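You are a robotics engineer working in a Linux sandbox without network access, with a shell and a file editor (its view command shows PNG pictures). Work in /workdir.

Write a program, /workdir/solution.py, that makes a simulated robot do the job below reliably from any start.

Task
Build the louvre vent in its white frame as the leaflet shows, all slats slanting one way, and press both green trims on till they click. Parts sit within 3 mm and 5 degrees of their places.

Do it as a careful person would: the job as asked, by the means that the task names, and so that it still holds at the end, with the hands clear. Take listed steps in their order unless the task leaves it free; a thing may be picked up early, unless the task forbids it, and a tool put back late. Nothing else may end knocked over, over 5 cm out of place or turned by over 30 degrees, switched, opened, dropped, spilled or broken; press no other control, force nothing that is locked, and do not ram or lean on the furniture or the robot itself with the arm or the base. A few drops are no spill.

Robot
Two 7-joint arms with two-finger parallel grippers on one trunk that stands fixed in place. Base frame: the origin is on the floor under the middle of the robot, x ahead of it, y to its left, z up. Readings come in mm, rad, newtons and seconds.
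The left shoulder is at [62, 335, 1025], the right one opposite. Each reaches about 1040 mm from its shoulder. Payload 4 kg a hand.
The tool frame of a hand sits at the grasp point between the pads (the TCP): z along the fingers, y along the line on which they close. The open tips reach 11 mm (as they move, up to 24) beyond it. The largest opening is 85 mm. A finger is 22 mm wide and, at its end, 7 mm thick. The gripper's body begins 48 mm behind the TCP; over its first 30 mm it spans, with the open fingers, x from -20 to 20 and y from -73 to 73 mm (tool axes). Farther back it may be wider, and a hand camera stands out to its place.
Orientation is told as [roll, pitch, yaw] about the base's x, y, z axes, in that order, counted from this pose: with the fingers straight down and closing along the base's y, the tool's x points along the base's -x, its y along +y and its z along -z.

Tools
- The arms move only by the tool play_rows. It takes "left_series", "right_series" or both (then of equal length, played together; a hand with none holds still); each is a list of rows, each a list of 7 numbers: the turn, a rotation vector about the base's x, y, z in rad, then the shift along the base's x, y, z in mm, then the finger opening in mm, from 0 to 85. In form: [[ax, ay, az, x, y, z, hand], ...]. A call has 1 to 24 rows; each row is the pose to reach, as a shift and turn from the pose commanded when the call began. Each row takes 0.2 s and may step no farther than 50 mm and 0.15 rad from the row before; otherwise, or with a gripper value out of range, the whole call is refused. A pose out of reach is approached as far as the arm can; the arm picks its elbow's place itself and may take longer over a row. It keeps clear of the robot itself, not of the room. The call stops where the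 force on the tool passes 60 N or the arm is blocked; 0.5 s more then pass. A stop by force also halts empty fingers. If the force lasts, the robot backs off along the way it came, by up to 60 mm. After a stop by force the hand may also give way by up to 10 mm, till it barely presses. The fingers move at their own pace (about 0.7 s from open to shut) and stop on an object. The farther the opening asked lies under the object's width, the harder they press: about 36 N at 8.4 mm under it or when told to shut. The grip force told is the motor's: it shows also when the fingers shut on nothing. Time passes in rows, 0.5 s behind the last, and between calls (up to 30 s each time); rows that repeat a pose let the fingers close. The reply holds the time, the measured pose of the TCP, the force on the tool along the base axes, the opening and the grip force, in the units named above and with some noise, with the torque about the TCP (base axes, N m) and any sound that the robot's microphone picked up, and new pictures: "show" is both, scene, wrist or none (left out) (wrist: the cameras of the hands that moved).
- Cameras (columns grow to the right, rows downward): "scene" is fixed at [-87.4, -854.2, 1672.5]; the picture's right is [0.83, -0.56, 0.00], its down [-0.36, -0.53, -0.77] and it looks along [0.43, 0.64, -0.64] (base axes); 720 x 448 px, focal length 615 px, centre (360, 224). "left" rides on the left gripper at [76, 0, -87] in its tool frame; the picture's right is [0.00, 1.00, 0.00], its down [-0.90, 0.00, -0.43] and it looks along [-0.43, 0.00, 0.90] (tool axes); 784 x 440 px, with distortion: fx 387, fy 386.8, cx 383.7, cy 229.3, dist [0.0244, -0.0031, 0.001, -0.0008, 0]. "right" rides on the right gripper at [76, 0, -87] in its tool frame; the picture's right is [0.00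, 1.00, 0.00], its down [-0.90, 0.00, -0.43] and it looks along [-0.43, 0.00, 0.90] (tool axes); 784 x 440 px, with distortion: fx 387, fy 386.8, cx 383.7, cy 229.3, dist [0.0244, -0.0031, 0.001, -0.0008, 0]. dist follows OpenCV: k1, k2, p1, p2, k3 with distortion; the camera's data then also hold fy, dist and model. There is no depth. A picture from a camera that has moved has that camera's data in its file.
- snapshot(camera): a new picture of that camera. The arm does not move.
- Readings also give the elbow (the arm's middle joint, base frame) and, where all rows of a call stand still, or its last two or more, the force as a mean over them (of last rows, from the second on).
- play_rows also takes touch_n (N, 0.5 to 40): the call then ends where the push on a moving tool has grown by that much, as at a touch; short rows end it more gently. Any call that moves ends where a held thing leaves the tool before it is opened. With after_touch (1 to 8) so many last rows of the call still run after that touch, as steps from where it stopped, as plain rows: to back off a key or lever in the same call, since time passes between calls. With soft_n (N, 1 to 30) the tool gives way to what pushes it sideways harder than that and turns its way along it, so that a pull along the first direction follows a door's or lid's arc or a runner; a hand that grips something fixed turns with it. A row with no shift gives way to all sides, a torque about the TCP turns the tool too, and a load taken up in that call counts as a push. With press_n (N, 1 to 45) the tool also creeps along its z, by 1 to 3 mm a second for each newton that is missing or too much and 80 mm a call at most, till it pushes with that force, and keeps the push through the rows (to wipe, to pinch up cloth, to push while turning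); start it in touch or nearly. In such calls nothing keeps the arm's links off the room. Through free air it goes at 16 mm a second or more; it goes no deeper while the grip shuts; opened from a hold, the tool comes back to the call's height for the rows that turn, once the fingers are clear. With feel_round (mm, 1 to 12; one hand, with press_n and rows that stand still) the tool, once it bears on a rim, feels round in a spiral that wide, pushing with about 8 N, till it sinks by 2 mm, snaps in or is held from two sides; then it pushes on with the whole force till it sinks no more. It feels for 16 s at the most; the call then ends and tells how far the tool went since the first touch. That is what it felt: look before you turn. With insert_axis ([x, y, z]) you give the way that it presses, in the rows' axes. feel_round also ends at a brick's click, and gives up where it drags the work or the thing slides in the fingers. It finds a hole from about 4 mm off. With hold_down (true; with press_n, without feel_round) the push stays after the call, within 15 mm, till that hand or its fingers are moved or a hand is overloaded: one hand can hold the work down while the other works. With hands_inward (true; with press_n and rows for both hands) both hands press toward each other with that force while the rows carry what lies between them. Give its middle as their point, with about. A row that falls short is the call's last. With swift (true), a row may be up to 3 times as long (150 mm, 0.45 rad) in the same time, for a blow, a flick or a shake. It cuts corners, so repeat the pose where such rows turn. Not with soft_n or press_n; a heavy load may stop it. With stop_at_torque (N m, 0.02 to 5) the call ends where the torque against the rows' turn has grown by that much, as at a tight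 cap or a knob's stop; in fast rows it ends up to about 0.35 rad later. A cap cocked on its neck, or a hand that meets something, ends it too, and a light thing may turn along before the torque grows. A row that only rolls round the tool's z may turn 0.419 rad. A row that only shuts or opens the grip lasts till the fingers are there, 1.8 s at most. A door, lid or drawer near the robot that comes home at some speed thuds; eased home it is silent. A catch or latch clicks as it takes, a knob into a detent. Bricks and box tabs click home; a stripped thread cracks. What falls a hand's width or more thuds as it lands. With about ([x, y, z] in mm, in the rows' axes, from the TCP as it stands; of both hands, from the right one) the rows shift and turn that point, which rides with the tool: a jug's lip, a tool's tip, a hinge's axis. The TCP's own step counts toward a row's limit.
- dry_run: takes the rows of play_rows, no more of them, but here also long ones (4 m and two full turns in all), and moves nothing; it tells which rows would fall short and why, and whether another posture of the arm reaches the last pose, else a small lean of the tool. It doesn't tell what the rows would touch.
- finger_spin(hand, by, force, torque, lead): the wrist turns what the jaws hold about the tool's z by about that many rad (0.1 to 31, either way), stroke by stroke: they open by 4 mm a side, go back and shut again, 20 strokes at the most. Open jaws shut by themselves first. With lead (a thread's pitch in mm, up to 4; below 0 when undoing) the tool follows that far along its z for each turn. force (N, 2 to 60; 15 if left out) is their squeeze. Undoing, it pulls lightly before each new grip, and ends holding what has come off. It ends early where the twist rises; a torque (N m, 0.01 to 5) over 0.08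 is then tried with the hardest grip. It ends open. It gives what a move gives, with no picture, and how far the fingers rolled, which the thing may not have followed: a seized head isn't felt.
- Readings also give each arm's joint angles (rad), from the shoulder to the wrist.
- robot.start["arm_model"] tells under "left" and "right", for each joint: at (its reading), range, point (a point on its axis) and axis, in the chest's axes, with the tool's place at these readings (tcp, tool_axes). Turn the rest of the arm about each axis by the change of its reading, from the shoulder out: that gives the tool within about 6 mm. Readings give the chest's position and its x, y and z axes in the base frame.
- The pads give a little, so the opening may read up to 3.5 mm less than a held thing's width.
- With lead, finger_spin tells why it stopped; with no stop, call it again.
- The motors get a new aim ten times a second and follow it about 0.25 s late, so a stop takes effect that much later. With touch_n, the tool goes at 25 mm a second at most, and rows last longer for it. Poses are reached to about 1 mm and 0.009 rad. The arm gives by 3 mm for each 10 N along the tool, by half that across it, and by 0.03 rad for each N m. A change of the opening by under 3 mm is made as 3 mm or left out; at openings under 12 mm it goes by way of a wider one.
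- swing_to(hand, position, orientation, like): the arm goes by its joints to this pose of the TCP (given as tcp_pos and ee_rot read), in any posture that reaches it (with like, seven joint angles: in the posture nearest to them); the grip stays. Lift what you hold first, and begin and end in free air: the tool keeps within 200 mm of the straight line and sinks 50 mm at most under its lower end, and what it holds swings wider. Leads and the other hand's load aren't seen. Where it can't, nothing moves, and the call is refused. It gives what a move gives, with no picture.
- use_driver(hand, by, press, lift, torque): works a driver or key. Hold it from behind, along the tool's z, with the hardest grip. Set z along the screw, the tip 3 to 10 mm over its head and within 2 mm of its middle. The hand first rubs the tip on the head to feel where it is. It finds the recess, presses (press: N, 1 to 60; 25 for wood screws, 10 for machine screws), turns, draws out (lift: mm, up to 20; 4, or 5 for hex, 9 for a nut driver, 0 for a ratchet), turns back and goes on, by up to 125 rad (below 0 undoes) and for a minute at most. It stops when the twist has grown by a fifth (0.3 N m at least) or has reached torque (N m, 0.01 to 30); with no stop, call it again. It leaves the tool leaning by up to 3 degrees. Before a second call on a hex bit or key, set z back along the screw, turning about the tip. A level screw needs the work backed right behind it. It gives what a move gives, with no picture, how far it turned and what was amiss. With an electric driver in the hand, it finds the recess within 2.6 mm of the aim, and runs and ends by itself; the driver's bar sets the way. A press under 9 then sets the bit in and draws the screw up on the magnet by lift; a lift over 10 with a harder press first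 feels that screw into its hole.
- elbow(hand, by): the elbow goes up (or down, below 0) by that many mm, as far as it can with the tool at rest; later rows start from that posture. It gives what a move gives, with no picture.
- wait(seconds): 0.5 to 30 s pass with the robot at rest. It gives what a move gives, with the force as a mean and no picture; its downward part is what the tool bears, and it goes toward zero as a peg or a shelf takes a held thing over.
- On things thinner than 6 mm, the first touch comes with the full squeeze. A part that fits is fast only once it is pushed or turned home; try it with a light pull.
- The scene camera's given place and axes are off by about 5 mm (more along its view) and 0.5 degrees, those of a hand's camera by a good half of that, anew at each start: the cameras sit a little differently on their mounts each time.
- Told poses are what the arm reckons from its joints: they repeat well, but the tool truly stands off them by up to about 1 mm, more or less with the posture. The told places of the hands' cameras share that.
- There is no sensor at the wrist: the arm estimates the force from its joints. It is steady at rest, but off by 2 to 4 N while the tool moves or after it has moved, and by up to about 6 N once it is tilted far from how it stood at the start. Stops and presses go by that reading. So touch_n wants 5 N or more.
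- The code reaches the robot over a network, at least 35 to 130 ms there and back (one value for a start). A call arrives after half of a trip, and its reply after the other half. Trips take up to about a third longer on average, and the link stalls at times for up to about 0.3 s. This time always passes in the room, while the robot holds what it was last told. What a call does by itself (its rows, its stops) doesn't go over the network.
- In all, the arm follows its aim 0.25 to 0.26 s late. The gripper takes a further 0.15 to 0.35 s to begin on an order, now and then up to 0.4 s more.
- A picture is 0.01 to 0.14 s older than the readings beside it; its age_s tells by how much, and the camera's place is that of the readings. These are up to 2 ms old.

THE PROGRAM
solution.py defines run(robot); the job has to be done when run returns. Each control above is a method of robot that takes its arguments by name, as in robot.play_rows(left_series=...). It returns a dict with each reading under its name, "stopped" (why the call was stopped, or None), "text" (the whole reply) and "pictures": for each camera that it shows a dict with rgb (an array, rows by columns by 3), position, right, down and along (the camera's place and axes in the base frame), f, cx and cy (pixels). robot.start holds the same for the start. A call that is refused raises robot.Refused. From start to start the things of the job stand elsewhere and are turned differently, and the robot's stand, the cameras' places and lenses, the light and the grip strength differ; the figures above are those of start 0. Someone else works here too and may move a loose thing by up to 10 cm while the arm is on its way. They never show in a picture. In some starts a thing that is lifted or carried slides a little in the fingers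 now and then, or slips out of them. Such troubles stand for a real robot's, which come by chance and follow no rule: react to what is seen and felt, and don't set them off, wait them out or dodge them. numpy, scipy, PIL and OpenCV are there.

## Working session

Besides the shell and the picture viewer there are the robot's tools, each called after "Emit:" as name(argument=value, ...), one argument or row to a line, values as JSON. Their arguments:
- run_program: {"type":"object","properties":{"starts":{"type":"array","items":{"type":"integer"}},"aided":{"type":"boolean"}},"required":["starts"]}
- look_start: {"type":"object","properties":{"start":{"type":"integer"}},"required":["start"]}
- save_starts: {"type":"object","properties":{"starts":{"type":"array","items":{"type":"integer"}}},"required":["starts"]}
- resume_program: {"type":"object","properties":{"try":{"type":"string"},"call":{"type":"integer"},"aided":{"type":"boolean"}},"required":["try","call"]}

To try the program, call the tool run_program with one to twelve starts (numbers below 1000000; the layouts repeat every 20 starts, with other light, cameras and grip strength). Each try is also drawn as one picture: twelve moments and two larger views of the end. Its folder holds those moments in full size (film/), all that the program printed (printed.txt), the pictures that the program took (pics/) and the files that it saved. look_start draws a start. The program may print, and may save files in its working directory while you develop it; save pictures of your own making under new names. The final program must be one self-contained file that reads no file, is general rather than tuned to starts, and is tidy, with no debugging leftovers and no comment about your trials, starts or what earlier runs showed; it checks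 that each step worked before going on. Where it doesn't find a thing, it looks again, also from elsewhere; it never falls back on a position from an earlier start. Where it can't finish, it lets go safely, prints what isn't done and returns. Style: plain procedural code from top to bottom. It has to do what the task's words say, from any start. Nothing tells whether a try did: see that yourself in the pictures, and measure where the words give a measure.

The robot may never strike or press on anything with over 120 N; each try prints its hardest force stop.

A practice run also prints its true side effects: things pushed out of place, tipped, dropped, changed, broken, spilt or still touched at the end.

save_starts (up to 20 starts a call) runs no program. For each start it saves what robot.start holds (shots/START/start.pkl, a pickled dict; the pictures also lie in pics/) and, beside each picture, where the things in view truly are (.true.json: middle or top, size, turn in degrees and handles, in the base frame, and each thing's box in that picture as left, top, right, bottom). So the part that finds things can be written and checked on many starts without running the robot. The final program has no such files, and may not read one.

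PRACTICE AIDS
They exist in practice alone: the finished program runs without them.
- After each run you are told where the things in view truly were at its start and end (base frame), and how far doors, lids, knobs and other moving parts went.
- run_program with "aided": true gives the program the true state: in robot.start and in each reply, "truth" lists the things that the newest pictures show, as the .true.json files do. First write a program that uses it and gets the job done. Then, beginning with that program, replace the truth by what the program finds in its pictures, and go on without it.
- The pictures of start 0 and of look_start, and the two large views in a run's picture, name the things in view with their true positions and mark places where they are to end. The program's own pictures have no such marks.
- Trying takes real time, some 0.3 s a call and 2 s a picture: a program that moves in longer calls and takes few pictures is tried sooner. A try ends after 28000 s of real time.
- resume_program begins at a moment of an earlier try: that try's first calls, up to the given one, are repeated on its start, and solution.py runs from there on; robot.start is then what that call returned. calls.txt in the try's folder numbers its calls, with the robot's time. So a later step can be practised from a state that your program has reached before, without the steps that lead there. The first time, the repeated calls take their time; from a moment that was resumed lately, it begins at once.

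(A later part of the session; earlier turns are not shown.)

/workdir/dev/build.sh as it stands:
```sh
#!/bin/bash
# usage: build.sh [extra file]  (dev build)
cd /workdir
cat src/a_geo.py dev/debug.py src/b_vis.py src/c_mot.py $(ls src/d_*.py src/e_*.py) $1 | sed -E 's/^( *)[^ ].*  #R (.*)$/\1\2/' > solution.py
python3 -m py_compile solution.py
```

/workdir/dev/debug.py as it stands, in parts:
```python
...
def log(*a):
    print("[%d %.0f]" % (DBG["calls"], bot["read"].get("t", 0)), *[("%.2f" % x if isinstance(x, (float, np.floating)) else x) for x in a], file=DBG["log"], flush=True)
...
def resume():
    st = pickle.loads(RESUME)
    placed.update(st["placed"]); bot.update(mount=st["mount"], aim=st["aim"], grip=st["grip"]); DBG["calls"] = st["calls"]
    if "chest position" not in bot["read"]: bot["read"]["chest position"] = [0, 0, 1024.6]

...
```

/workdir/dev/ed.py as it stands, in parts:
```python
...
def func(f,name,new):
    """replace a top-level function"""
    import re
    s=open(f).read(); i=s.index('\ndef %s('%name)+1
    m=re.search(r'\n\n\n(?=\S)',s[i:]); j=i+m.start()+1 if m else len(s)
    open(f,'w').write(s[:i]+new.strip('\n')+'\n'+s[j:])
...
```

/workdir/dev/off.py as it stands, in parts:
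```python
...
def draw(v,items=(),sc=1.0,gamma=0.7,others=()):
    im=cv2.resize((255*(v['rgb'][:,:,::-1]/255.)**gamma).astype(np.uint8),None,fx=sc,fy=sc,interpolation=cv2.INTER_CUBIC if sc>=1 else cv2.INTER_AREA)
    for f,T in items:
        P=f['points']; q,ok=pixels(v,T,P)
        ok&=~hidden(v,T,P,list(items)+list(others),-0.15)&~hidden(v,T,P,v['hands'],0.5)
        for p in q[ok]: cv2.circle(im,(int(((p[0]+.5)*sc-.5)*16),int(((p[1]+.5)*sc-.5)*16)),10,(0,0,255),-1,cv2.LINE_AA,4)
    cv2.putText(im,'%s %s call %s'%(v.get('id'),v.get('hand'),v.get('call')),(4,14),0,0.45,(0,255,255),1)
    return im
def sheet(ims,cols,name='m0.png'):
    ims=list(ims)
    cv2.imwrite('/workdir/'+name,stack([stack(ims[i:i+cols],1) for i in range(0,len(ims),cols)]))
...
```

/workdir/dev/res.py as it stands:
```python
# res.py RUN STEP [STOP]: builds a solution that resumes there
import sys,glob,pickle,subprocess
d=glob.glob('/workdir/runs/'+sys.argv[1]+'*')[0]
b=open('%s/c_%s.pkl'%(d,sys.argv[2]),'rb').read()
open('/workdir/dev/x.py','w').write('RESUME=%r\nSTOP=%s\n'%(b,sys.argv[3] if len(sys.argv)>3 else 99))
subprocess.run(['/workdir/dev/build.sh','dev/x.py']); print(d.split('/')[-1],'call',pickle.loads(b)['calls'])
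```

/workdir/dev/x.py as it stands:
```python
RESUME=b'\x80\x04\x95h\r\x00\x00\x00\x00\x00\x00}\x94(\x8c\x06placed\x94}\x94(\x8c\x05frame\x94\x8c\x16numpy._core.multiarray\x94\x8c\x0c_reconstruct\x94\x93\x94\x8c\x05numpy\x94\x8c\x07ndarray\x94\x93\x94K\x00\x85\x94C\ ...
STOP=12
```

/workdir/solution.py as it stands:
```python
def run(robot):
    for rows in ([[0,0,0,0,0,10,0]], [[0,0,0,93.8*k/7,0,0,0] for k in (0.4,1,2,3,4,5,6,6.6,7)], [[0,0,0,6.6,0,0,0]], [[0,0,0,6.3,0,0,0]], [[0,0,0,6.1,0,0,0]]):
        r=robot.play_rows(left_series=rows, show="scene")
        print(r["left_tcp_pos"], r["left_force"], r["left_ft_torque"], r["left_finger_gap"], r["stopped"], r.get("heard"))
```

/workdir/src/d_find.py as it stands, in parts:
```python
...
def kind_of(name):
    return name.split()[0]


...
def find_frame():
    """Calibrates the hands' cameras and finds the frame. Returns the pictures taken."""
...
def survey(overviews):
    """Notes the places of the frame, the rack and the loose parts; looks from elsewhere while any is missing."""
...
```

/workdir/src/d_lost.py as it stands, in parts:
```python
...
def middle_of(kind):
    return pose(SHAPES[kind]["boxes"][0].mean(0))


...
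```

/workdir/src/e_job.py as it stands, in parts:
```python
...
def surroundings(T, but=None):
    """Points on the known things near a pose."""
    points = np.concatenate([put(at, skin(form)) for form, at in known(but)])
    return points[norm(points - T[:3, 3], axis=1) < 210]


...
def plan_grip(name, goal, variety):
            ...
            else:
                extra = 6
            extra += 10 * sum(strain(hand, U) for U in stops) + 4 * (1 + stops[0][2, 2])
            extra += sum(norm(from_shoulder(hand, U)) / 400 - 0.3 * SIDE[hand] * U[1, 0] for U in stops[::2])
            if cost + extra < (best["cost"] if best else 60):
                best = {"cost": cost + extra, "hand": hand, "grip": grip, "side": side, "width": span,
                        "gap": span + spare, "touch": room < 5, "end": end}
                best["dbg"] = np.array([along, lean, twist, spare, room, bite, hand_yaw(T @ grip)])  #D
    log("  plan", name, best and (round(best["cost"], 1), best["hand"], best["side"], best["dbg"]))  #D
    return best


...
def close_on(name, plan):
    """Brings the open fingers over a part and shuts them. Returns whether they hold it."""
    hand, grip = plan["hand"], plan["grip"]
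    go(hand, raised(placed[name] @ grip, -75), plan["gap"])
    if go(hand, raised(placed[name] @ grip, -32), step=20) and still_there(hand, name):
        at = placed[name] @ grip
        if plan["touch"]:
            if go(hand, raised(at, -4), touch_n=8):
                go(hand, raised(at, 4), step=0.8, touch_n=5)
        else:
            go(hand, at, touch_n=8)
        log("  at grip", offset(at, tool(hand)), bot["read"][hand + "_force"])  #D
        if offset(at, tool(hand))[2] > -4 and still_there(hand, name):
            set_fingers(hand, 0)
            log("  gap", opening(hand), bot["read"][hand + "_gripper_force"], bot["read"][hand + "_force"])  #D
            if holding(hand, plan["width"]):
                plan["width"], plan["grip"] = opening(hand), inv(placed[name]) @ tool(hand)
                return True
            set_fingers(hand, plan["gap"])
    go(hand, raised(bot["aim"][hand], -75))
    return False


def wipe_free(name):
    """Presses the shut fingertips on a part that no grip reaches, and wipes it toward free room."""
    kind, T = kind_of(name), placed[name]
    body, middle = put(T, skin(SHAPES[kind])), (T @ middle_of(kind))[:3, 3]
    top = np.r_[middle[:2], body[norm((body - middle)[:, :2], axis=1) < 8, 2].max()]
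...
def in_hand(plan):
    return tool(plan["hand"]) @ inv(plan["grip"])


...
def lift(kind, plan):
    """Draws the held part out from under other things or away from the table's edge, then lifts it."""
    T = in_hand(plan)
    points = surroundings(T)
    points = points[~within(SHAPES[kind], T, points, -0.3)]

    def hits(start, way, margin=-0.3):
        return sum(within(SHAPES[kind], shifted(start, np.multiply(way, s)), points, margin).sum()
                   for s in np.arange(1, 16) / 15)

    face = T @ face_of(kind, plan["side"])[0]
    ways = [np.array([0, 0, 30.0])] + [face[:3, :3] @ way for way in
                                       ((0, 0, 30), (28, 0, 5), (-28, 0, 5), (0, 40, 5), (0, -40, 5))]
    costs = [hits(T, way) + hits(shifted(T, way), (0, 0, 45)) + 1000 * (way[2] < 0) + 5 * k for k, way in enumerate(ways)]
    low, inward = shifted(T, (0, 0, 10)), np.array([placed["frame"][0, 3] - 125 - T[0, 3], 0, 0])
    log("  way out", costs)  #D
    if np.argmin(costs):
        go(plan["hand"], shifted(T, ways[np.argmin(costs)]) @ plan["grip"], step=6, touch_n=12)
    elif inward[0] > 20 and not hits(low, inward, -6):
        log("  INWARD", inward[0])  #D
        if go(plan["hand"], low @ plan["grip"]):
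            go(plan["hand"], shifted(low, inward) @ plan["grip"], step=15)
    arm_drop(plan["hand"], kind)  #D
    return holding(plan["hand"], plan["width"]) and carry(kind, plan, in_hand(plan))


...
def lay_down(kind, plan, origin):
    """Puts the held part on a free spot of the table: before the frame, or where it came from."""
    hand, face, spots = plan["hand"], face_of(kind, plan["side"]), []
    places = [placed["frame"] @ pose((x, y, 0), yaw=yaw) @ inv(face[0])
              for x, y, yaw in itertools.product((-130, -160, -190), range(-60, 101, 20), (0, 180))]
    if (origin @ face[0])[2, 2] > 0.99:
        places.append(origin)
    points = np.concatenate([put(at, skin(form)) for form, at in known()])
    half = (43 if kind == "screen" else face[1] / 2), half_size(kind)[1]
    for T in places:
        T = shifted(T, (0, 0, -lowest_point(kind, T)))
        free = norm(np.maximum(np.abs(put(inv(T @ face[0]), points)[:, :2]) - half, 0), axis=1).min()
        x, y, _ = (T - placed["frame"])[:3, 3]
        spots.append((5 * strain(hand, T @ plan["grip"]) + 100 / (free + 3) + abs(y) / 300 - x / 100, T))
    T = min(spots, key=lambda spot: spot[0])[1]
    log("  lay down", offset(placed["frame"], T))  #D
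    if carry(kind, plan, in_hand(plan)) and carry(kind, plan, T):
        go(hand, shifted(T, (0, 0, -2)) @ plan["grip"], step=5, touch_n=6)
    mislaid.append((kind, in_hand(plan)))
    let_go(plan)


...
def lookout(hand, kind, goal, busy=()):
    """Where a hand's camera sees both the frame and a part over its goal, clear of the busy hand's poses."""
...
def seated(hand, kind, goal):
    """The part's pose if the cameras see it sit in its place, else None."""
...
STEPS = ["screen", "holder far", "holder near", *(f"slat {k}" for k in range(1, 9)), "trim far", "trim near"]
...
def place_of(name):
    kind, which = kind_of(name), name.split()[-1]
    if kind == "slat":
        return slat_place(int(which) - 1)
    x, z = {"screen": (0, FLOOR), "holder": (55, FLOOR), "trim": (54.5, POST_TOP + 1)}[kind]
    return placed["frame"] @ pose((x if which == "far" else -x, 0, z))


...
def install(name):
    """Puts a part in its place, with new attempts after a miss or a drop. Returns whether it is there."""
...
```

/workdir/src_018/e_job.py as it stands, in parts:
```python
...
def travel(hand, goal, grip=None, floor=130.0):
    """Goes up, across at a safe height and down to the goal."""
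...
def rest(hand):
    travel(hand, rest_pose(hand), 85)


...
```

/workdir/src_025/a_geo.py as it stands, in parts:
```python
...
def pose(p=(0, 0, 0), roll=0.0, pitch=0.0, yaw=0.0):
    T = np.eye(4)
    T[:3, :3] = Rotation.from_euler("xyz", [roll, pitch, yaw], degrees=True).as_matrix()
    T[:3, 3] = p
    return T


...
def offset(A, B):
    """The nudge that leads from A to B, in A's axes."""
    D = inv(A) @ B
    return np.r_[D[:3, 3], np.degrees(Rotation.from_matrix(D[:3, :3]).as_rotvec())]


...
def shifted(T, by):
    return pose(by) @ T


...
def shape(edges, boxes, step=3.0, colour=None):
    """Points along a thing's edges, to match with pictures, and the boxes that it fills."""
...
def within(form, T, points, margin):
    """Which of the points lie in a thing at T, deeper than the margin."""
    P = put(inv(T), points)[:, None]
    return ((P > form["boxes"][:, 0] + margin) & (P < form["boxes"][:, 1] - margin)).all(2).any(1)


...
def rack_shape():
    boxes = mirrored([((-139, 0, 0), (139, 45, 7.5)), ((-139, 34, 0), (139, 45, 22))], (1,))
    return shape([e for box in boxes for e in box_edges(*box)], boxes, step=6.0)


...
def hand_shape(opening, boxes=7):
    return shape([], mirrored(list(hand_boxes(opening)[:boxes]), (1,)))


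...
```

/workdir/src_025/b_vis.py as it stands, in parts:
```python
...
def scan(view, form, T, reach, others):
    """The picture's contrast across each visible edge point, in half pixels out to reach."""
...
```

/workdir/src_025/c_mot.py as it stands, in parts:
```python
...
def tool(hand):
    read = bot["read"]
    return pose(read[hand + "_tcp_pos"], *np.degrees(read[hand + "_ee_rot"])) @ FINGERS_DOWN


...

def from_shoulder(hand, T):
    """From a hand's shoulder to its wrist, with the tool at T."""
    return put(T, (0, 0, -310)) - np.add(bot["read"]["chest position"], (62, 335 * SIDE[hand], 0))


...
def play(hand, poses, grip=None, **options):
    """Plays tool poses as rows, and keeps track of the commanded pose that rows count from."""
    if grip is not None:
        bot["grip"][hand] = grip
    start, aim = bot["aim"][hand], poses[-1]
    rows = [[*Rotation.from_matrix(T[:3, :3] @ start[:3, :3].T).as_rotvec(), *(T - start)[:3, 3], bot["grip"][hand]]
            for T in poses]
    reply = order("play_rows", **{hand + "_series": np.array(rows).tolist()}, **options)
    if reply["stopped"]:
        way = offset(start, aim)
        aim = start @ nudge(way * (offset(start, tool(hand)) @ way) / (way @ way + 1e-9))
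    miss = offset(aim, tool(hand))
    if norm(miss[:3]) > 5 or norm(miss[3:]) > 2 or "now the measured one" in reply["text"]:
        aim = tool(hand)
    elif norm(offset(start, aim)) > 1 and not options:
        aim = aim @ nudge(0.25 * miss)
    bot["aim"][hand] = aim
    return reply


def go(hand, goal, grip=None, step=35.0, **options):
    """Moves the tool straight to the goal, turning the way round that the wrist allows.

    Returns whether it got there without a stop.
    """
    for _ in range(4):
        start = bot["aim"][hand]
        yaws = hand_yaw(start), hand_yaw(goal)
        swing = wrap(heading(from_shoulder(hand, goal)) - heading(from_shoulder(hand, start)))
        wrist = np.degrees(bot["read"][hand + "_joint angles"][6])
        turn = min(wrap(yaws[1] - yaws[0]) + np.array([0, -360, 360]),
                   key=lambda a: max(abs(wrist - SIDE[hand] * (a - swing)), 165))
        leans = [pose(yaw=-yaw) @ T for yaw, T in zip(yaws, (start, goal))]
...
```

```bash
cd /workdir && python3 - <<'E'
from dev.ed import *
sub(c,'''def from_shoulder(hand, T):''','''def pushing(hand):
    return norm(bot["read"][hand + "_force"]) > 12


def from_shoulder(hand, T):''')
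sub(c,'''    if norm(miss[:3]) > 5 or norm(miss[3:]) > 2 or "now the measured one" in reply["text"]:
        aim = tool(hand)
    elif norm(offset(start, aim)) > 1 and not options:
''','''    far_off = norm(miss[:3]) > 5 or norm(miss[3:]) > 2
    if (far_off and not pushing(hand)) or "now the measured one" in reply["text"]:
        aim = tool(hand)
    elif norm(offset(start, aim)) > 1 and not options and not pushing(hand):
''')
sub(c,'''    Returns whether it got there without a stop.
''','''    Returns whether it got there without a stop. Where it ends up pushing on something, it backs off.
''')
sub(c,'''            return False
        left = offset(tool(hand), goal)
''','''            return False
        if pushing(hand) and not options:
            log("  PUSHING", hand, bot["read"][hand + "_force"])  #D
            play(hand, ([start] + poses)[-2::-1][:3])
            return False
        left = offset(tool(hand), goal)
''')
sub(e,'''    T = in_hand(plan)
    points = surroundings(T)
    points = points[~within(SHAPES[kind], T, points, -0.3)]

    def hits(start, way, margin=-0.3):
        return sum(within(SHAPES[kind], shifted(start, np.multiply(way, s)), points, margin).sum()
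                   for s in np.arange(1, 16) / 15)
''','''    T, moving = in_hand(plan), ((SHAPES[kind], pose()), (hand_shape(plan["width"], 5), plan["grip"]))
    points = surroundings(T)
    points = points[~within(SHAPES[kind], T, points, -0.3)]

    def hits(start, way, margin=-0.3):
        return sum(within(form, shifted(start, np.multiply(way, s)) @ at, points, margin).sum()
                   for form, at in moving for s in np.arange(1, 16) / 15)
''')
sub(e,'''    low, inward = shifted(T, (0, 0, 10)), np.array([placed["frame"][0, 3] - 125 - T[0, 3], 0, 0])
''','''    low, inward = shifted(T, (0, 0, 10)), np.array([(placed["frame"] - T @ middle_of(kind))[0, 3] - 130, 0, 0])
''')
sub(e,'100 / (free + 3) + abs(y) / 300','100 / (min(free, 50) + 3) + abs(y) / 300')
sub(e,'itertools.product((-130, -160, -190), range','itertools.product((-140, -165, -190), range')
func(e,'run','''
def disturbed_slats():
    """Looks at all slats again. Returns the names of those that no longer sit in their places."""
    names = []
    rest("right")
    for name in (name for name in STEPS if kind_of(name) == "slat"):
        goal = placed.pop(name)
        travel("left", lookout("left", "slat", goal), 85)
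        T = seated("right", "slat", place_of(name))
        if T is None:
            log("  DISTURBED", name)  #D
            mislaid.insert(0, ("slat", goal))
            names.append(name)
        else:
            placed[name] = T
    return names


def run(robot):
    bot.update(robot=robot, read=dict(robot.start), grip={hand: 85 for hand in OTHER},
               mount={hand: MOUNT for hand in OTHER}, aim={}, clicks=0)
    to_do, overviews = list(STEPS), find_frame()  #R to_do, overviews = list(STEPS[:STOP]), resume() if RESUME else find_frame()
    if "frame" in placed:
        survey(overviews)  #R to_do = [n for n in to_do if n not in placed] if RESUME else survey(overviews) or to_do
        for _ in range(3):
            while to_do and kind_of(to_do[0]) != "trim" and install(to_do[0]):
                to_do.pop(0)
            if to_do == STEPS[-2:]:
                to_do[:0] = disturbed_slats()
            if to_do == STEPS[-2:]:
                break
        while to_do and kind_of(to_do[0]) == "trim" and install(to_do[0]):
            to_do.pop(0)
    for hand in OTHER:
        rest(hand)
    print("Not done: " + ", ".join(to_do) if to_do else "The vent is built.")
''')
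E
sed -n '/^def seated/,/^def in_place/p' src/e_job.py
```

```text
def seated(hand, kind, goal):
    """The part's pose if the cameras see it sit in its place, else None."""
    hands = [OTHER[hand]] if kind == "slat" else [hand, OTHER[hand]]
    views = [anchored(look(h), goal, [(SHAPES[kind], goal)], TAKERS[kind])[0] for h in hands]
    doubt = doubt_of(0.3 if kind == "slat" else 0.7, 0.7, 0.7, 0.3, 0.5, 0.3)
    fits = [locate(chosen, SHAPES[kind], goal, doubt, known(), ([2, 3], [0, 5], [1, 2]), (2,) if kind == "slat" else (1, 2))
            for chosen in [views] + [[view] for view in views]]
    T, match = fits[0][0], max(fits[0][1], np.mean([fit[1] for fit in fits[1:]]))
    log("  seated", kind, match, offset(goal, T), np.array([fit[1] for fit in fits]), marks_match(kind, views, T, known()))  #D
    note(kind, T, views)  #D
    return T if match > 0.4 and in_place(kind, T, goal) and marks_match(kind, views, T, known()) > -0.1 else None


def in_place(kind, T, goal):
```

```bash
cd /workdir && python3 - <<'E'
from dev.ed import *
func(e,'disturbed_slats','''
def disturbed_slat():
    """Looks at all slats again. Returns the name of one that no longer sits in its place, or None."""
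    rest("right")
    for name in [name for name in STEPS if kind_of(name) == "slat"]:
        last = placed.pop(name)
        travel("left", lookout("left", "slat", last), 85)
        T = seated("right", "slat", place_of(name))
        if T is None:
            log("  DISTURBED", name)  #D
            mislaid.append(("slat", last))
            return name
        placed[name] = T
    return None


def build():
    """Does the steps in their order, and checks the slats before the trims go on. Returns the steps left."""
    to_do, repairs = list(STEPS), 0  #R to_do, repairs = [n for n in STEPS[:STOP] if n not in placed], 0
    while to_do:
        if to_do[0] == "trim far" and (name := disturbed_slat()):
            to_do.insert(0, name)
            repairs += 1
        if repairs > 4 or not install(to_do[0]):
            break
        to_do.pop(0)
    return to_do
''')
func(e,'run','''
def run(robot):
    bot.update(robot=robot, read=dict(robot.start), grip={hand: 85 for hand in OTHER},
               mount={hand: MOUNT for hand in OTHER}, aim={}, clicks=0)
    to_do, overviews = STEPS, find_frame()  #R to_do, overviews = STEPS, resume() if RESUME else find_frame()
    if "frame" in placed:
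        survey(overviews)  #R RESUME or survey(overviews)
        to_do = build()
    for hand in OTHER:
        rest(hand)
    print("Not done: " + ", ".join(to_do) if to_do else "The vent is built.")
''')
E
python3 dev/res.py 027 slat_8
```

```text
027_start40 call 338
```

Emit:
resume_program(
  try="027_start40",
  call=338,
)

```text
start 40: the program ran to its end; ended at 1190 s after 202 calls; force stops 0; side effects: none; picture: runs/029_start40/film.png
truly, at the start (base frame, mm): insect screen middle [484.0, 321.0, 749.0], turned 13.0 degrees; slat holder middle [345.0, 2.0, 762.0], turned -86.0 degrees; slat holder middle [421.0, 49.0, 762.0], turned -94.0 degrees; louvre slat middle [399.0, -282.0, 769.0], turned 0.0 degrees; louvre slat middle [433.0, -282.0, 769.0], turned 0.0 degrees; louvre slat middle [467.0, -282.0, 769.0], turned 0.0 degrees; louvre slat middle [501.0, -282.0, 769.0], turned 0.0 degrees; louvre slat middle [535.0, -282.0, 769.0], turned 0.0 degrees; louvre slat middle [569.0, -282.0, 769.0], turned 0.0 degrees; louvre slat middle [603.0, -282.0, 769.0], turned 0.0 degrees; louvre slat middle [637.0, -282.0, 769.0], turned 0.0 degrees; cover trim middle [518.0, 222.0, 746.0], turned 0.0 degrees; cover trim middle [493.0, -177.0, 746.0], turned 0.0 degrees; louvre frame middle [558.0, 20.0, 775.0], turned -90.0 degrees
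truly, at the end (base frame, mm): insect screen middle [559.0, 20.0, 752.0], turned 90.0 degrees; slat holder middle [504.0, 20.0, 765.0], turned -90.0 degrees; slat holder middle [613.0, 20.0, 765.0], turned -90.0 degrees; louvre slat middle [558.0, 131.0, 782.0], turned 90.0 degrees; louvre slat middle [558.0, 99.0, 782.0], turned 90.0 degrees; louvre slat middle [559.0, 67.0, 782.0], turned 90.0 degrees; louvre slat middle [558.0, 35.0, 782.0], turned 90.0 degrees; louvre slat middle [558.0, 3.0, 782.0], turned 90.0 degrees; louvre slat middle [558.0, -29.0, 782.0], turned 90.0 degrees; louvre slat middle [559.0, -61.0, 782.0], turned -90.0 degrees; louvre slat middle [558.0, -93.0, 782.0], turned 90.0 degrees; cover trim middle [613.0, 20.0, 809.0], turned 90.0 degrees; cover trim middle [504.0, 20.0, 809.0], turned 90.0 degrees
The vent is built.
```

```bash
cd /workdir && dev/lg 029 | cut -c1-120
```

```text
[338 724] STEP slat 8
[338 724]   plan slat loose 7 (np.float64(2.4), 'right', 0, array([ 0.  ,  0.  ,  0.  , 12.  , 42.5 , 16.  , 90.09]))
[338 724]   plan slat loose 7 (np.float64(2.4), 'right', 0, array([ 0.  ,  0.  ,  0.  , 12.  , 42.5 , 16.  , 90.09]))
[342 732]   near look slat loose 7 0.63 [ 3.3   0.12 -0.26  0.    0.05 -0.1 ]
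[346 738]   at grip [0.57 0.3  0.12 0.01 0.12 0.16] [-0.4, 0.6, -2.8]
[348 740]   gap 3.20 26.70 [-4.0, 0.2, -1.3]
[354 753]   held slat 0.70 0.88 0.82 [ 0.06  0.01 -0.78  0.07 -0.03  0.01] [ 0.02  0.   -0.08 -0.01 -0.   -0.01] [0.27 0
[354 753]   slid [ 0.47 -0.22  0.48 -0.03  0.2  -0.04]
[355 756]   before [-1.09  0.18 29.85  0.28  0.15 -0.1 ] [-0.2, 1.0, -2.8]
[356 758]    reply play_rows ["stopped in row 9 (right hand): TOUCH"]
[356 758]   after [ 0.13 -0.02  0.85  0.03  0.15 -0.07] [-0.3, 2.9, 0.6]
[357 759]   seated slat 0.95 [-0.02 -0.08  0.37 -0.36 -0.03 -0.  ] [0.95 0.95] 0.00
[360 764]   seated slat 0.85 [-0.02 -0.11  0.56 -0.01 -0.04  0.  ] [0.85 0.85] 0.00
[364 773]   seated slat 0.87 [-0.02 -0.14  0.12 -0.01 -0.05  0.01] [0.87 0.87] 0.00
[366 775]   seated slat 0.92 [-0.02 -0.41  0.31 -0.05 -0.05  0.01] [0.92 0.92] 0.00
[368 777]   seated slat 0.12 [ 0.   -0.26  0.58 -0.06  0.    0.01] [0.12 0.12] 0.00
[368 777]   DISTURBED slat 3
[368 777] cpu 5.01 real 93.69
[368 777] STEP slat 3
[376 788]   FOUND slat 0.86 [ -2.36  51.71  28.79  16.92  26.67 -85.23] up [-0.47 -0.09  0.88]
[376 788]   plan slat loose 0 (np.float64(4.9), 'right', 0, array([  0.  ,   0.  ,   0.  ,   6.  ,  25.28,  16.  , 182.8
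[379 808]   near look slat loose 0 0.64 [ 1.13 11.34 -0.2  -0.01  0.05  0.09]
[379 808]   plan slat loose 0 (np.float64(5.7), 'right', 0, array([  0.  ,   0.  ,   0.  ,  12.  ,   8.21,   6.71, 182.9
[381 811]   near look slat loose 0 0.63 [ 0.25  3.12 -0.25  0.01 -0.02  0.07]
[385 817]   at grip [-0.16 -0.52  0.55 -0.3   0.05  0.03] [0.6, 2.5, -2.1]
[387 819]   gap 3.50 26.90 [0.2, 4.5, 1.5]
[394 834]   held slat 0.70 0.74 0.04 [-0.05 -0.25 -0.71  0.29  0.02  0.01] [ 0.03  0.05 -0.13  0.21  0.01  0.02] [0.25 0
[394 834]   held slat 2.50 0.83 0.82 [-0.01 -9.98 -2.34  3.41  0.01 -0.  ] [ 0.06 -0.09 -0.01  0.03  0.02  0.  ] [0.24 0
[394 834]   slid [14.75  0.03 -1.56 -0.01 -3.44  0.07]
[395 837]   before [ 0.59 -0.08 30.44 -0.03  0.07  0.09] [1.0, 1.5, -0.3]
[396 839]   after [ 0.08  0.6   0.63 -0.03  0.12  0.09] [-0.1, -2.4, 1.9]
[397 840]   seated slat 0.85 [ 0.02  0.24  0.43 -0.13  0.05  0.01] [0.85 0.85] 0.00
[400 845]   seated slat 0.89 [ 0.01  0.35 -0.03 -0.08  0.03  0.01] [0.89 0.89] 0.00
[404 853]   seated slat 0.92 [-0.04 -0.62  0.22  0.01 -0.04  0.03] [0.92 0.92] 0.00
[406 855]   seated slat 0.90 [-0.02 -0.45  0.16 -0.06 -0.04  0.02] [0.9 0.9] 0.00
[408 857]   seated slat 0.91 [-0.01 -0.26  0.09  0.   -0.02  0.01] [0.91 0.91] 0.00
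[410 859]   seated slat 0.96 [-0.03  0.06  0.14 -0.   -0.06 -0.  ] [0.96 0.96] 0.00
[412 860]   seated slat 0.92 [ 0.01  0.01  0.23  0.06 -0.    0.  ] [0.92 0.92] 0.00
[414 862]   seated slat 0.88 [-0.    0.04  0.24  0.02 -0.01 -0.  ] [0.88 0.88] 0.00
[416 864]   seated slat 0.95 [ 0.   -0.07  0.45  0.08 -0.    0.  ] [0.95 0.95] 0.00
[418 866]   seated slat 0.81 [-0.01 -0.19 -0.29 -0.12 -0.03  0.01] [0.81 0.81] 0.00
[418 866] cpu 27.22 real 186.86
[418 866] STEP trim far
[418 866]   plan trim loose 0 (np.float64(3.3), 'left', 0, array([ 16.67,   0.  ,   0.  ,  12.  ,  11.98,   9.5 , 180.02
[418 866]   plan trim loose 0 (np.float64(3.3), 'left', 0, array([ 16.67,   0.  ,   0.  ,  12.  ,  11.98,   9.5 , 180.02
[421 872]   near look trim loose 0 0.96 [-0.2  -0.51 -1.06  0.08 -0.01 -0.01]
[425 878]   at grip [-0.35  0.13 -0.18 -0.27 -0.03  0.01] [0.3, 0.0, 0.0]
[427 880]   gap 20.80 31.60 [-0.1, 0.2, 6.7]
[433 893]   held trim 0.70 0.79 0.77 [-0.29  1.11  0.39 -0.13 -0.05 -0.32] [-0.81  0.03 -0.01 -0.06 -0.02  0.2 ] [0.19 0
[433 893]   slid [-1.23  1.1   0.33  0.07  0.2  -0.13]
[434 895]   before [-0.05 -0.21  9.89 -0.05 -0.07  0.11] [0.2, 0.4, -0.3]
[436 901]   after [ 0.5   0.09 -0.21 -0.05 -0.36  0.17] [-0.8, -0.3, 1.2]
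[438 903]   seated trim 0.91 [ 0.77  0.2  -0.15 -0.07  0.1  -0.17] [0.62 1.   0.81] 0.18
[442 908]   seated trim 0.88 [ 0.55  0.53 -0.58 -0.05  0.28 -0.04] [0.76 0.99 0.77] 0.15
[446 916]    reply play_rows ['heard: snap', "stopped in row 15 (left hand): TOUCH"]
[446 916]   press 30 True [0.28 0.11 0.72] [-0.2, 0.8, 1.5]
[447 917] cpu 31.55 real 250.43
[447 917] STEP trim near
[447 917]   plan trim loose 1 (np.float64(3.7), 'right', 0, array([-16.67,   0.  ,   0.  ,  12.  ,  11.81,   9.5 , 179.9
[447 917]   plan trim loose 1 (np.float64(3.7), 'right', 0, array([-16.67,   0.  ,   0.  ,  12.  ,  11.81,   9.5 , 179.9
[451 926]   near look trim loose 1 0.98 [-0.04  0.92 -1.1   0.08  0.    0.16]
[463 946]   FOUND trim 0.96 [   4.19 -229.03   -0.49   -0.25   -0.17  -89.65] up [ 0. -0.  1.]
[471 984]   FOUND trim 0.85 [   4.08 -229.28   -0.34   -0.52   -0.33  -89.67] up [ 0.01 -0.    1.  ]
[471 984]   plan trim loose 0 (np.float64(5.0), 'right', 0, array([  0.  ,   0.  ,   0.  ,   6.  ,   9.32,   7.82, 180.3
[471 984]   plan trim loose 0 (np.float64(5.0), 'right', 0, array([  0.  ,   0.  ,   0.  ,   6.  ,   9.32,   7.82, 180.3
[475 1018]   near look trim loose 0 0.96 [-0.06 -0.15 -0.93  0.06  0.    0.02]
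[479 1024]    reply play_rows ["stopped in row 1 (right hand): TOUCH"]
[479 1024]   at grip [ -0.24  -0.46 -13.93  -0.16   0.07  -0.18] [0.7, -0.5, 1.5]
[489 1041]   FOUND trim 0.85 [   4.09 -229.24   -0.42   -0.52   -0.38  -89.67] up [ 0.01 -0.    1.  ]
[489 1041]   plan trim loose 0 (np.float64(5.0), 'right', 0, array([  0.  ,   0.  ,   0.  ,   6.  ,   9.27,   7.77, 180.
[489 1041]   plan trim loose 0 (np.float64(5.7), 'right', 0, array([  0.  ,   0.  ,   0.  ,   6.  ,   9.27,   7.77, 180.
[493 1076]   near look trim loose 0 0.97 [-0.09  0.02 -0.94  0.05  0.   -0.01]
[497 1082]    reply play_rows ["stopped in row 1 (right hand): TOUCH"]
[497 1082]   at grip [ -0.21  -0.11 -14.27  -0.    -0.08  -0.02] [0.6, 1.4, 1.0]
[507 1098]   FOUND trim 0.85 [   4.15 -229.26   -0.35   -0.6    -0.41  -89.65] up [ 0.01 -0.    1.  ]
[507 1098]   plan trim loose 0 (np.float64(5.0), 'right', 0, array([  0.  ,   0.  ,   0.  ,   6.  ,   9.36,   7.86, 180.
[507 1098]   plan trim loose 0 (np.float64(5.9), 'right', 0, array([  0.  ,   0.  ,   0.  ,   5.  ,   9.36,   6.5 , 180.
[508 1126]   UNTWIST right [0.597, 0.496, 1.009, 1.435, -0.415, 1.445, -1.155]
[512 1135]   near look trim loose 0 0.96 [-0.37  0.11 -0.98  0.06 -0.   -0.03]
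[516 1141]   at grip [-0.25 -1.62 -0.99  0.35  0.07  0.08] [1.6, 3.2, 1.4]
[518 1143]   gap 20.80 31.80 [1.8, -1.2, 1.5]
[524 1156]   held trim 0.70 0.98 0.94 [-0.02  0.01  0.62  0.03 -0.    0.03] [-1.41 -0.19 -0.06 -0.07 -0.05  0.03] [0.21 
[524 1156]   slid [0.16 1.46 0.56 0.05 0.04 0.06]
[525 1158]   before [-0.21 -0.08  9.93 -0.1   0.06  0.12] [1.0, 1.2, -3.5]
[527 1164]   after [ 0.59 -0.42 -0.79  0.01 -0.34 -0.11] [-1.1, 0.4, 1.0]
[529 1166]   seated trim 0.94 [ 0.33  0.06 -0.16 -0.05  0.04 -0.02] [0.66 1.   0.88] 0.30
[533 1171]   seated trim 0.92 [ 1.02  0.35  0.54 -0.03  0.42  0.2 ] [0.6  0.99 0.86] 0.30
[538 1186]    reply play_rows ['heard: snap', "stopped in row 14 (right hand): TOUCH"]
[538 1186]   press 30 True [ 0.28 -0.52 -0.48] [-1.2, -0.7, 0.1]
```

```bash
cd /workdir && python3 - <<'E'
from dev.off import *
import glob
ims=[]
for fn in sorted(glob.glob('runs/029_start40/v*.pkl')):
    v=L(fn)
    if v['call'] in (478,496,515,517):
        v=V('029_start40',v['id']); ims.append(draw(v,[(SHAPES['rack'],v['placed']['rack'])],sc=0.9)); print(v['call'],v['read']['right_tcp_pos'],v['read']['right_finger_gap'],v['read']['right_force'],offset(v['placed']['frame'],v['placed']['rack']), v['read']['right_joint angles'])
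sheet(ims,2)
E
```

```text
478 [561.9, -209.5, 798.8] 26.9 [1.7, 1.2, -1.1] [ -39.84 -302.13    0.55   -0.17   -0.15    0.05] [0.457, 0.784, 0.361, 1.588, -0.328, 0.833, 0.038]
496 [562.5, -208.5, 799.1] 27.2 [0.7, 0.2, -0.5] [ -39.84 -302.13    0.55   -0.17   -0.15    0.05] [0.485, 0.792, 0.408, 1.585, -0.375, 0.846, 0.073]
515 [562.3, -208.7, 800.4] 26.4 [1.8, 0.5, -0.8] [ -39.84 -302.13    0.55   -0.17   -0.15    0.05] [0.063, 0.791, -0.293, 1.567, 0.291, 0.827, -0.468]
517 [562.0, -207.4, 769.3] 25.9 [1.6, 3.2, 1.4] [ -39.84 -302.13    0.55   -0.17   -0.15    0.05] [0.077, 0.841, -0.272, 1.585, 0.304, 0.757, -0.48]
```

View /workdir/m0.png

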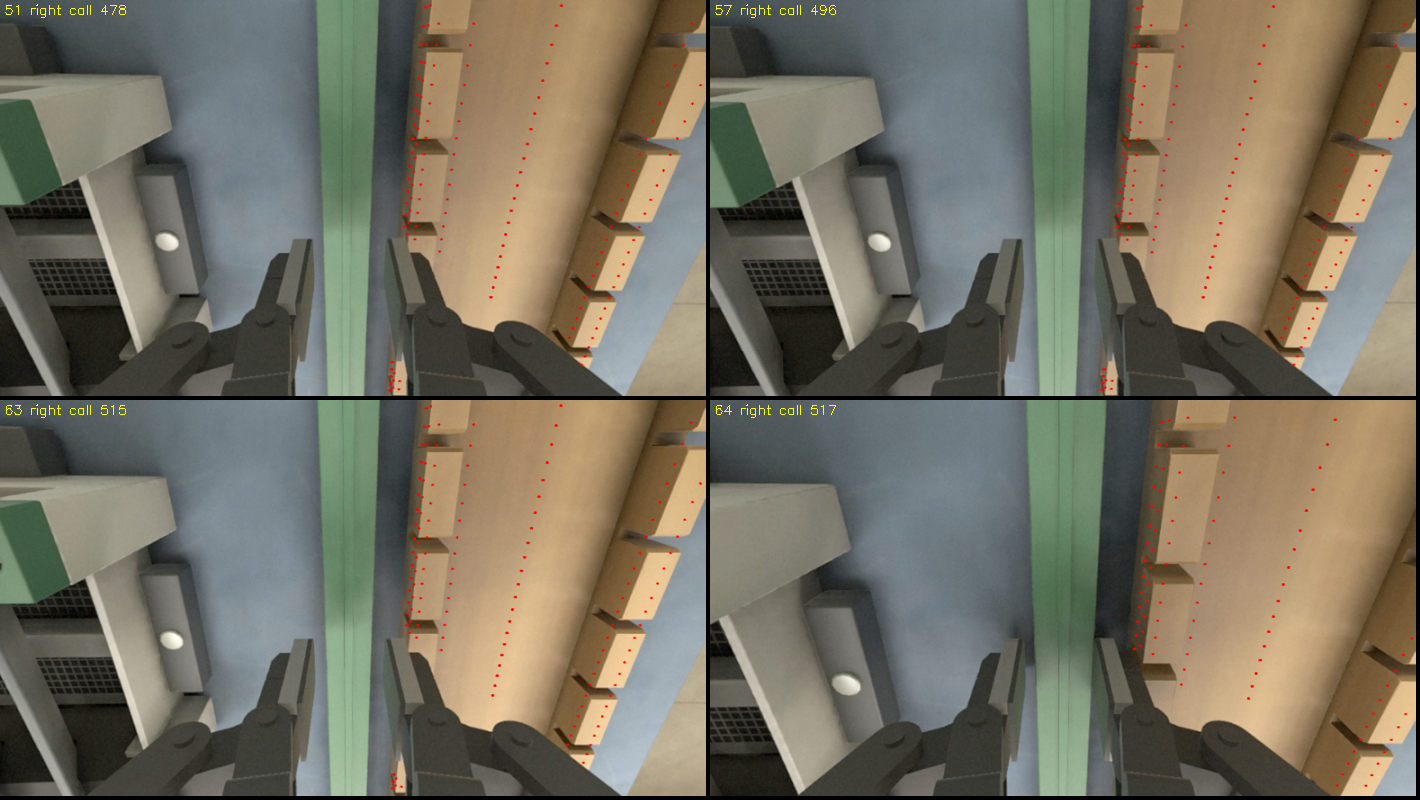

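```bash
cd /workdir && python3 - <<'E'
from dev.off import *
import glob
vs=[]
for fn in sorted(glob.glob('runs/029_start40/v*.pkl')):
    v=L(fn)
    if v['call']>=447 and v['call']<=517 and v['hand']=='right': vs.append(V('029_start40',v['id']))
print(len(vs))
R=vs[0]['placed']['rack']
# one long edge at (y,z): score over views
def score(y,z,views):
    form=shape([((-125,y,z),(125,y,z))],[],step=3)
    tot=[]
    for v in views:
        c,l,m=scan(v,form,R,1,[])
        if len(c)>10: tot.append(np.mean((c/(c+0.08*l))[:,2]))
    return np.mean(tot)
for y0 in (46,34,-34,-46):
    res=[(score(y,z,vs[::2]),y,z) for y in np.arange(y0-5,y0+5.1,1) for z in np.arange(18,33,1.)]
    print(y0,[(round(float(s),2),float(y),float(z)) for s,y,z in sorted(res,reverse=True)[:4]])
E
```

```text
25
46 [(0.78, 48.0, 22.0), (0.78, 48.0, 23.0), (0.72, 48.0, 24.0), (0.7, 48.0, 21.0)]
34 [(0.67, 36.0, 22.0), (0.64, 36.0, 23.0), (0.6, 36.0, 21.0), (0.54, 36.0, 24.0)]
-34 [(0.72, -36.0, 23.0), (0.66, -36.0, 22.0), (0.56, -37.0, 22.0), (0.56, -36.0, 24.0)]
-46 [(0.68, -48.0, 23.0), (0.61, -48.0, 22.0), (0.59, -49.0, 22.0), (0.58, -49.0, 23.0)]
```

```bash
cd /workdir && python3 - <<'E'
from dev.ed import *
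sub(a,'[((-139, 0, 0), (139, 45, 7.5)), ((-139, 34, 0), (139, 45, 22))]','[((-139, 0, 0), (139, 48, 7.5)), ((-139, 36, 0), (139, 48, 22.5))]')
sub(e,'''    log("  plan", name, best and (round(best["cost"], 1), best["hand"], best["side"], best["dbg"]))  #D''','''    log("  plan", name, *((best["cost"], best["hand"], "side", best["side"], best["dbg"]) if best else [None]))  #D''')
sub(e,'log("  way out", costs)','log("  way out", np.array(costs))')
E
sed -i "s/plan.\*', -\\\\?90,/side -\\\\?90\\\\|side 180\\\\|DISTURBED\\\\|PUSHING\\\\|OTHER WAY/; s/\\\\|INWARD//" dev/ev; cat dev/ev; grep -c LOST runs/0{18,24,25}*/log.txt | grep -v ":0"; dev/build.sh; cp src/* src_025/
```

```text
#!/bin/bash
# events of a run
for d in /workdir/runs/$1*/; do echo "== $(basename $d) $(cat $d/printed.txt | tail -2 | tr '\n' ' ' | cut -c1-200)"; grep "LOST\|FOUND\|not found\|CLOSE\|SHORT\|lay down\|in giver\|plan.*None\|JAM\|UNTW\|REFUS\|lookout sh\|side -\?90\|side 180\|DISTURBED\|PUSHING\|OTHER WAY\|NUDGE\|DRAG\|MISS\|MOVED\|SURVEY\|out of reach\|blocked" $d/log.txt | sed 's/np.float64//; s/array//; s/  */ /g' | cut -c1-125 | head -${2:-40}; done
runs/024_start20/log.txt:1
runs/024_start26/log.txt:1
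runs/024_start27/log.txt:1
runs/024_start29/log.txt:1
runs/024_start31/log.txt:2
runs/025_start35/log.txt:4
runs/025_start36/log.txt:1
runs/025_start40/log.txt:1
runs/025_start41/log.txt:3
```

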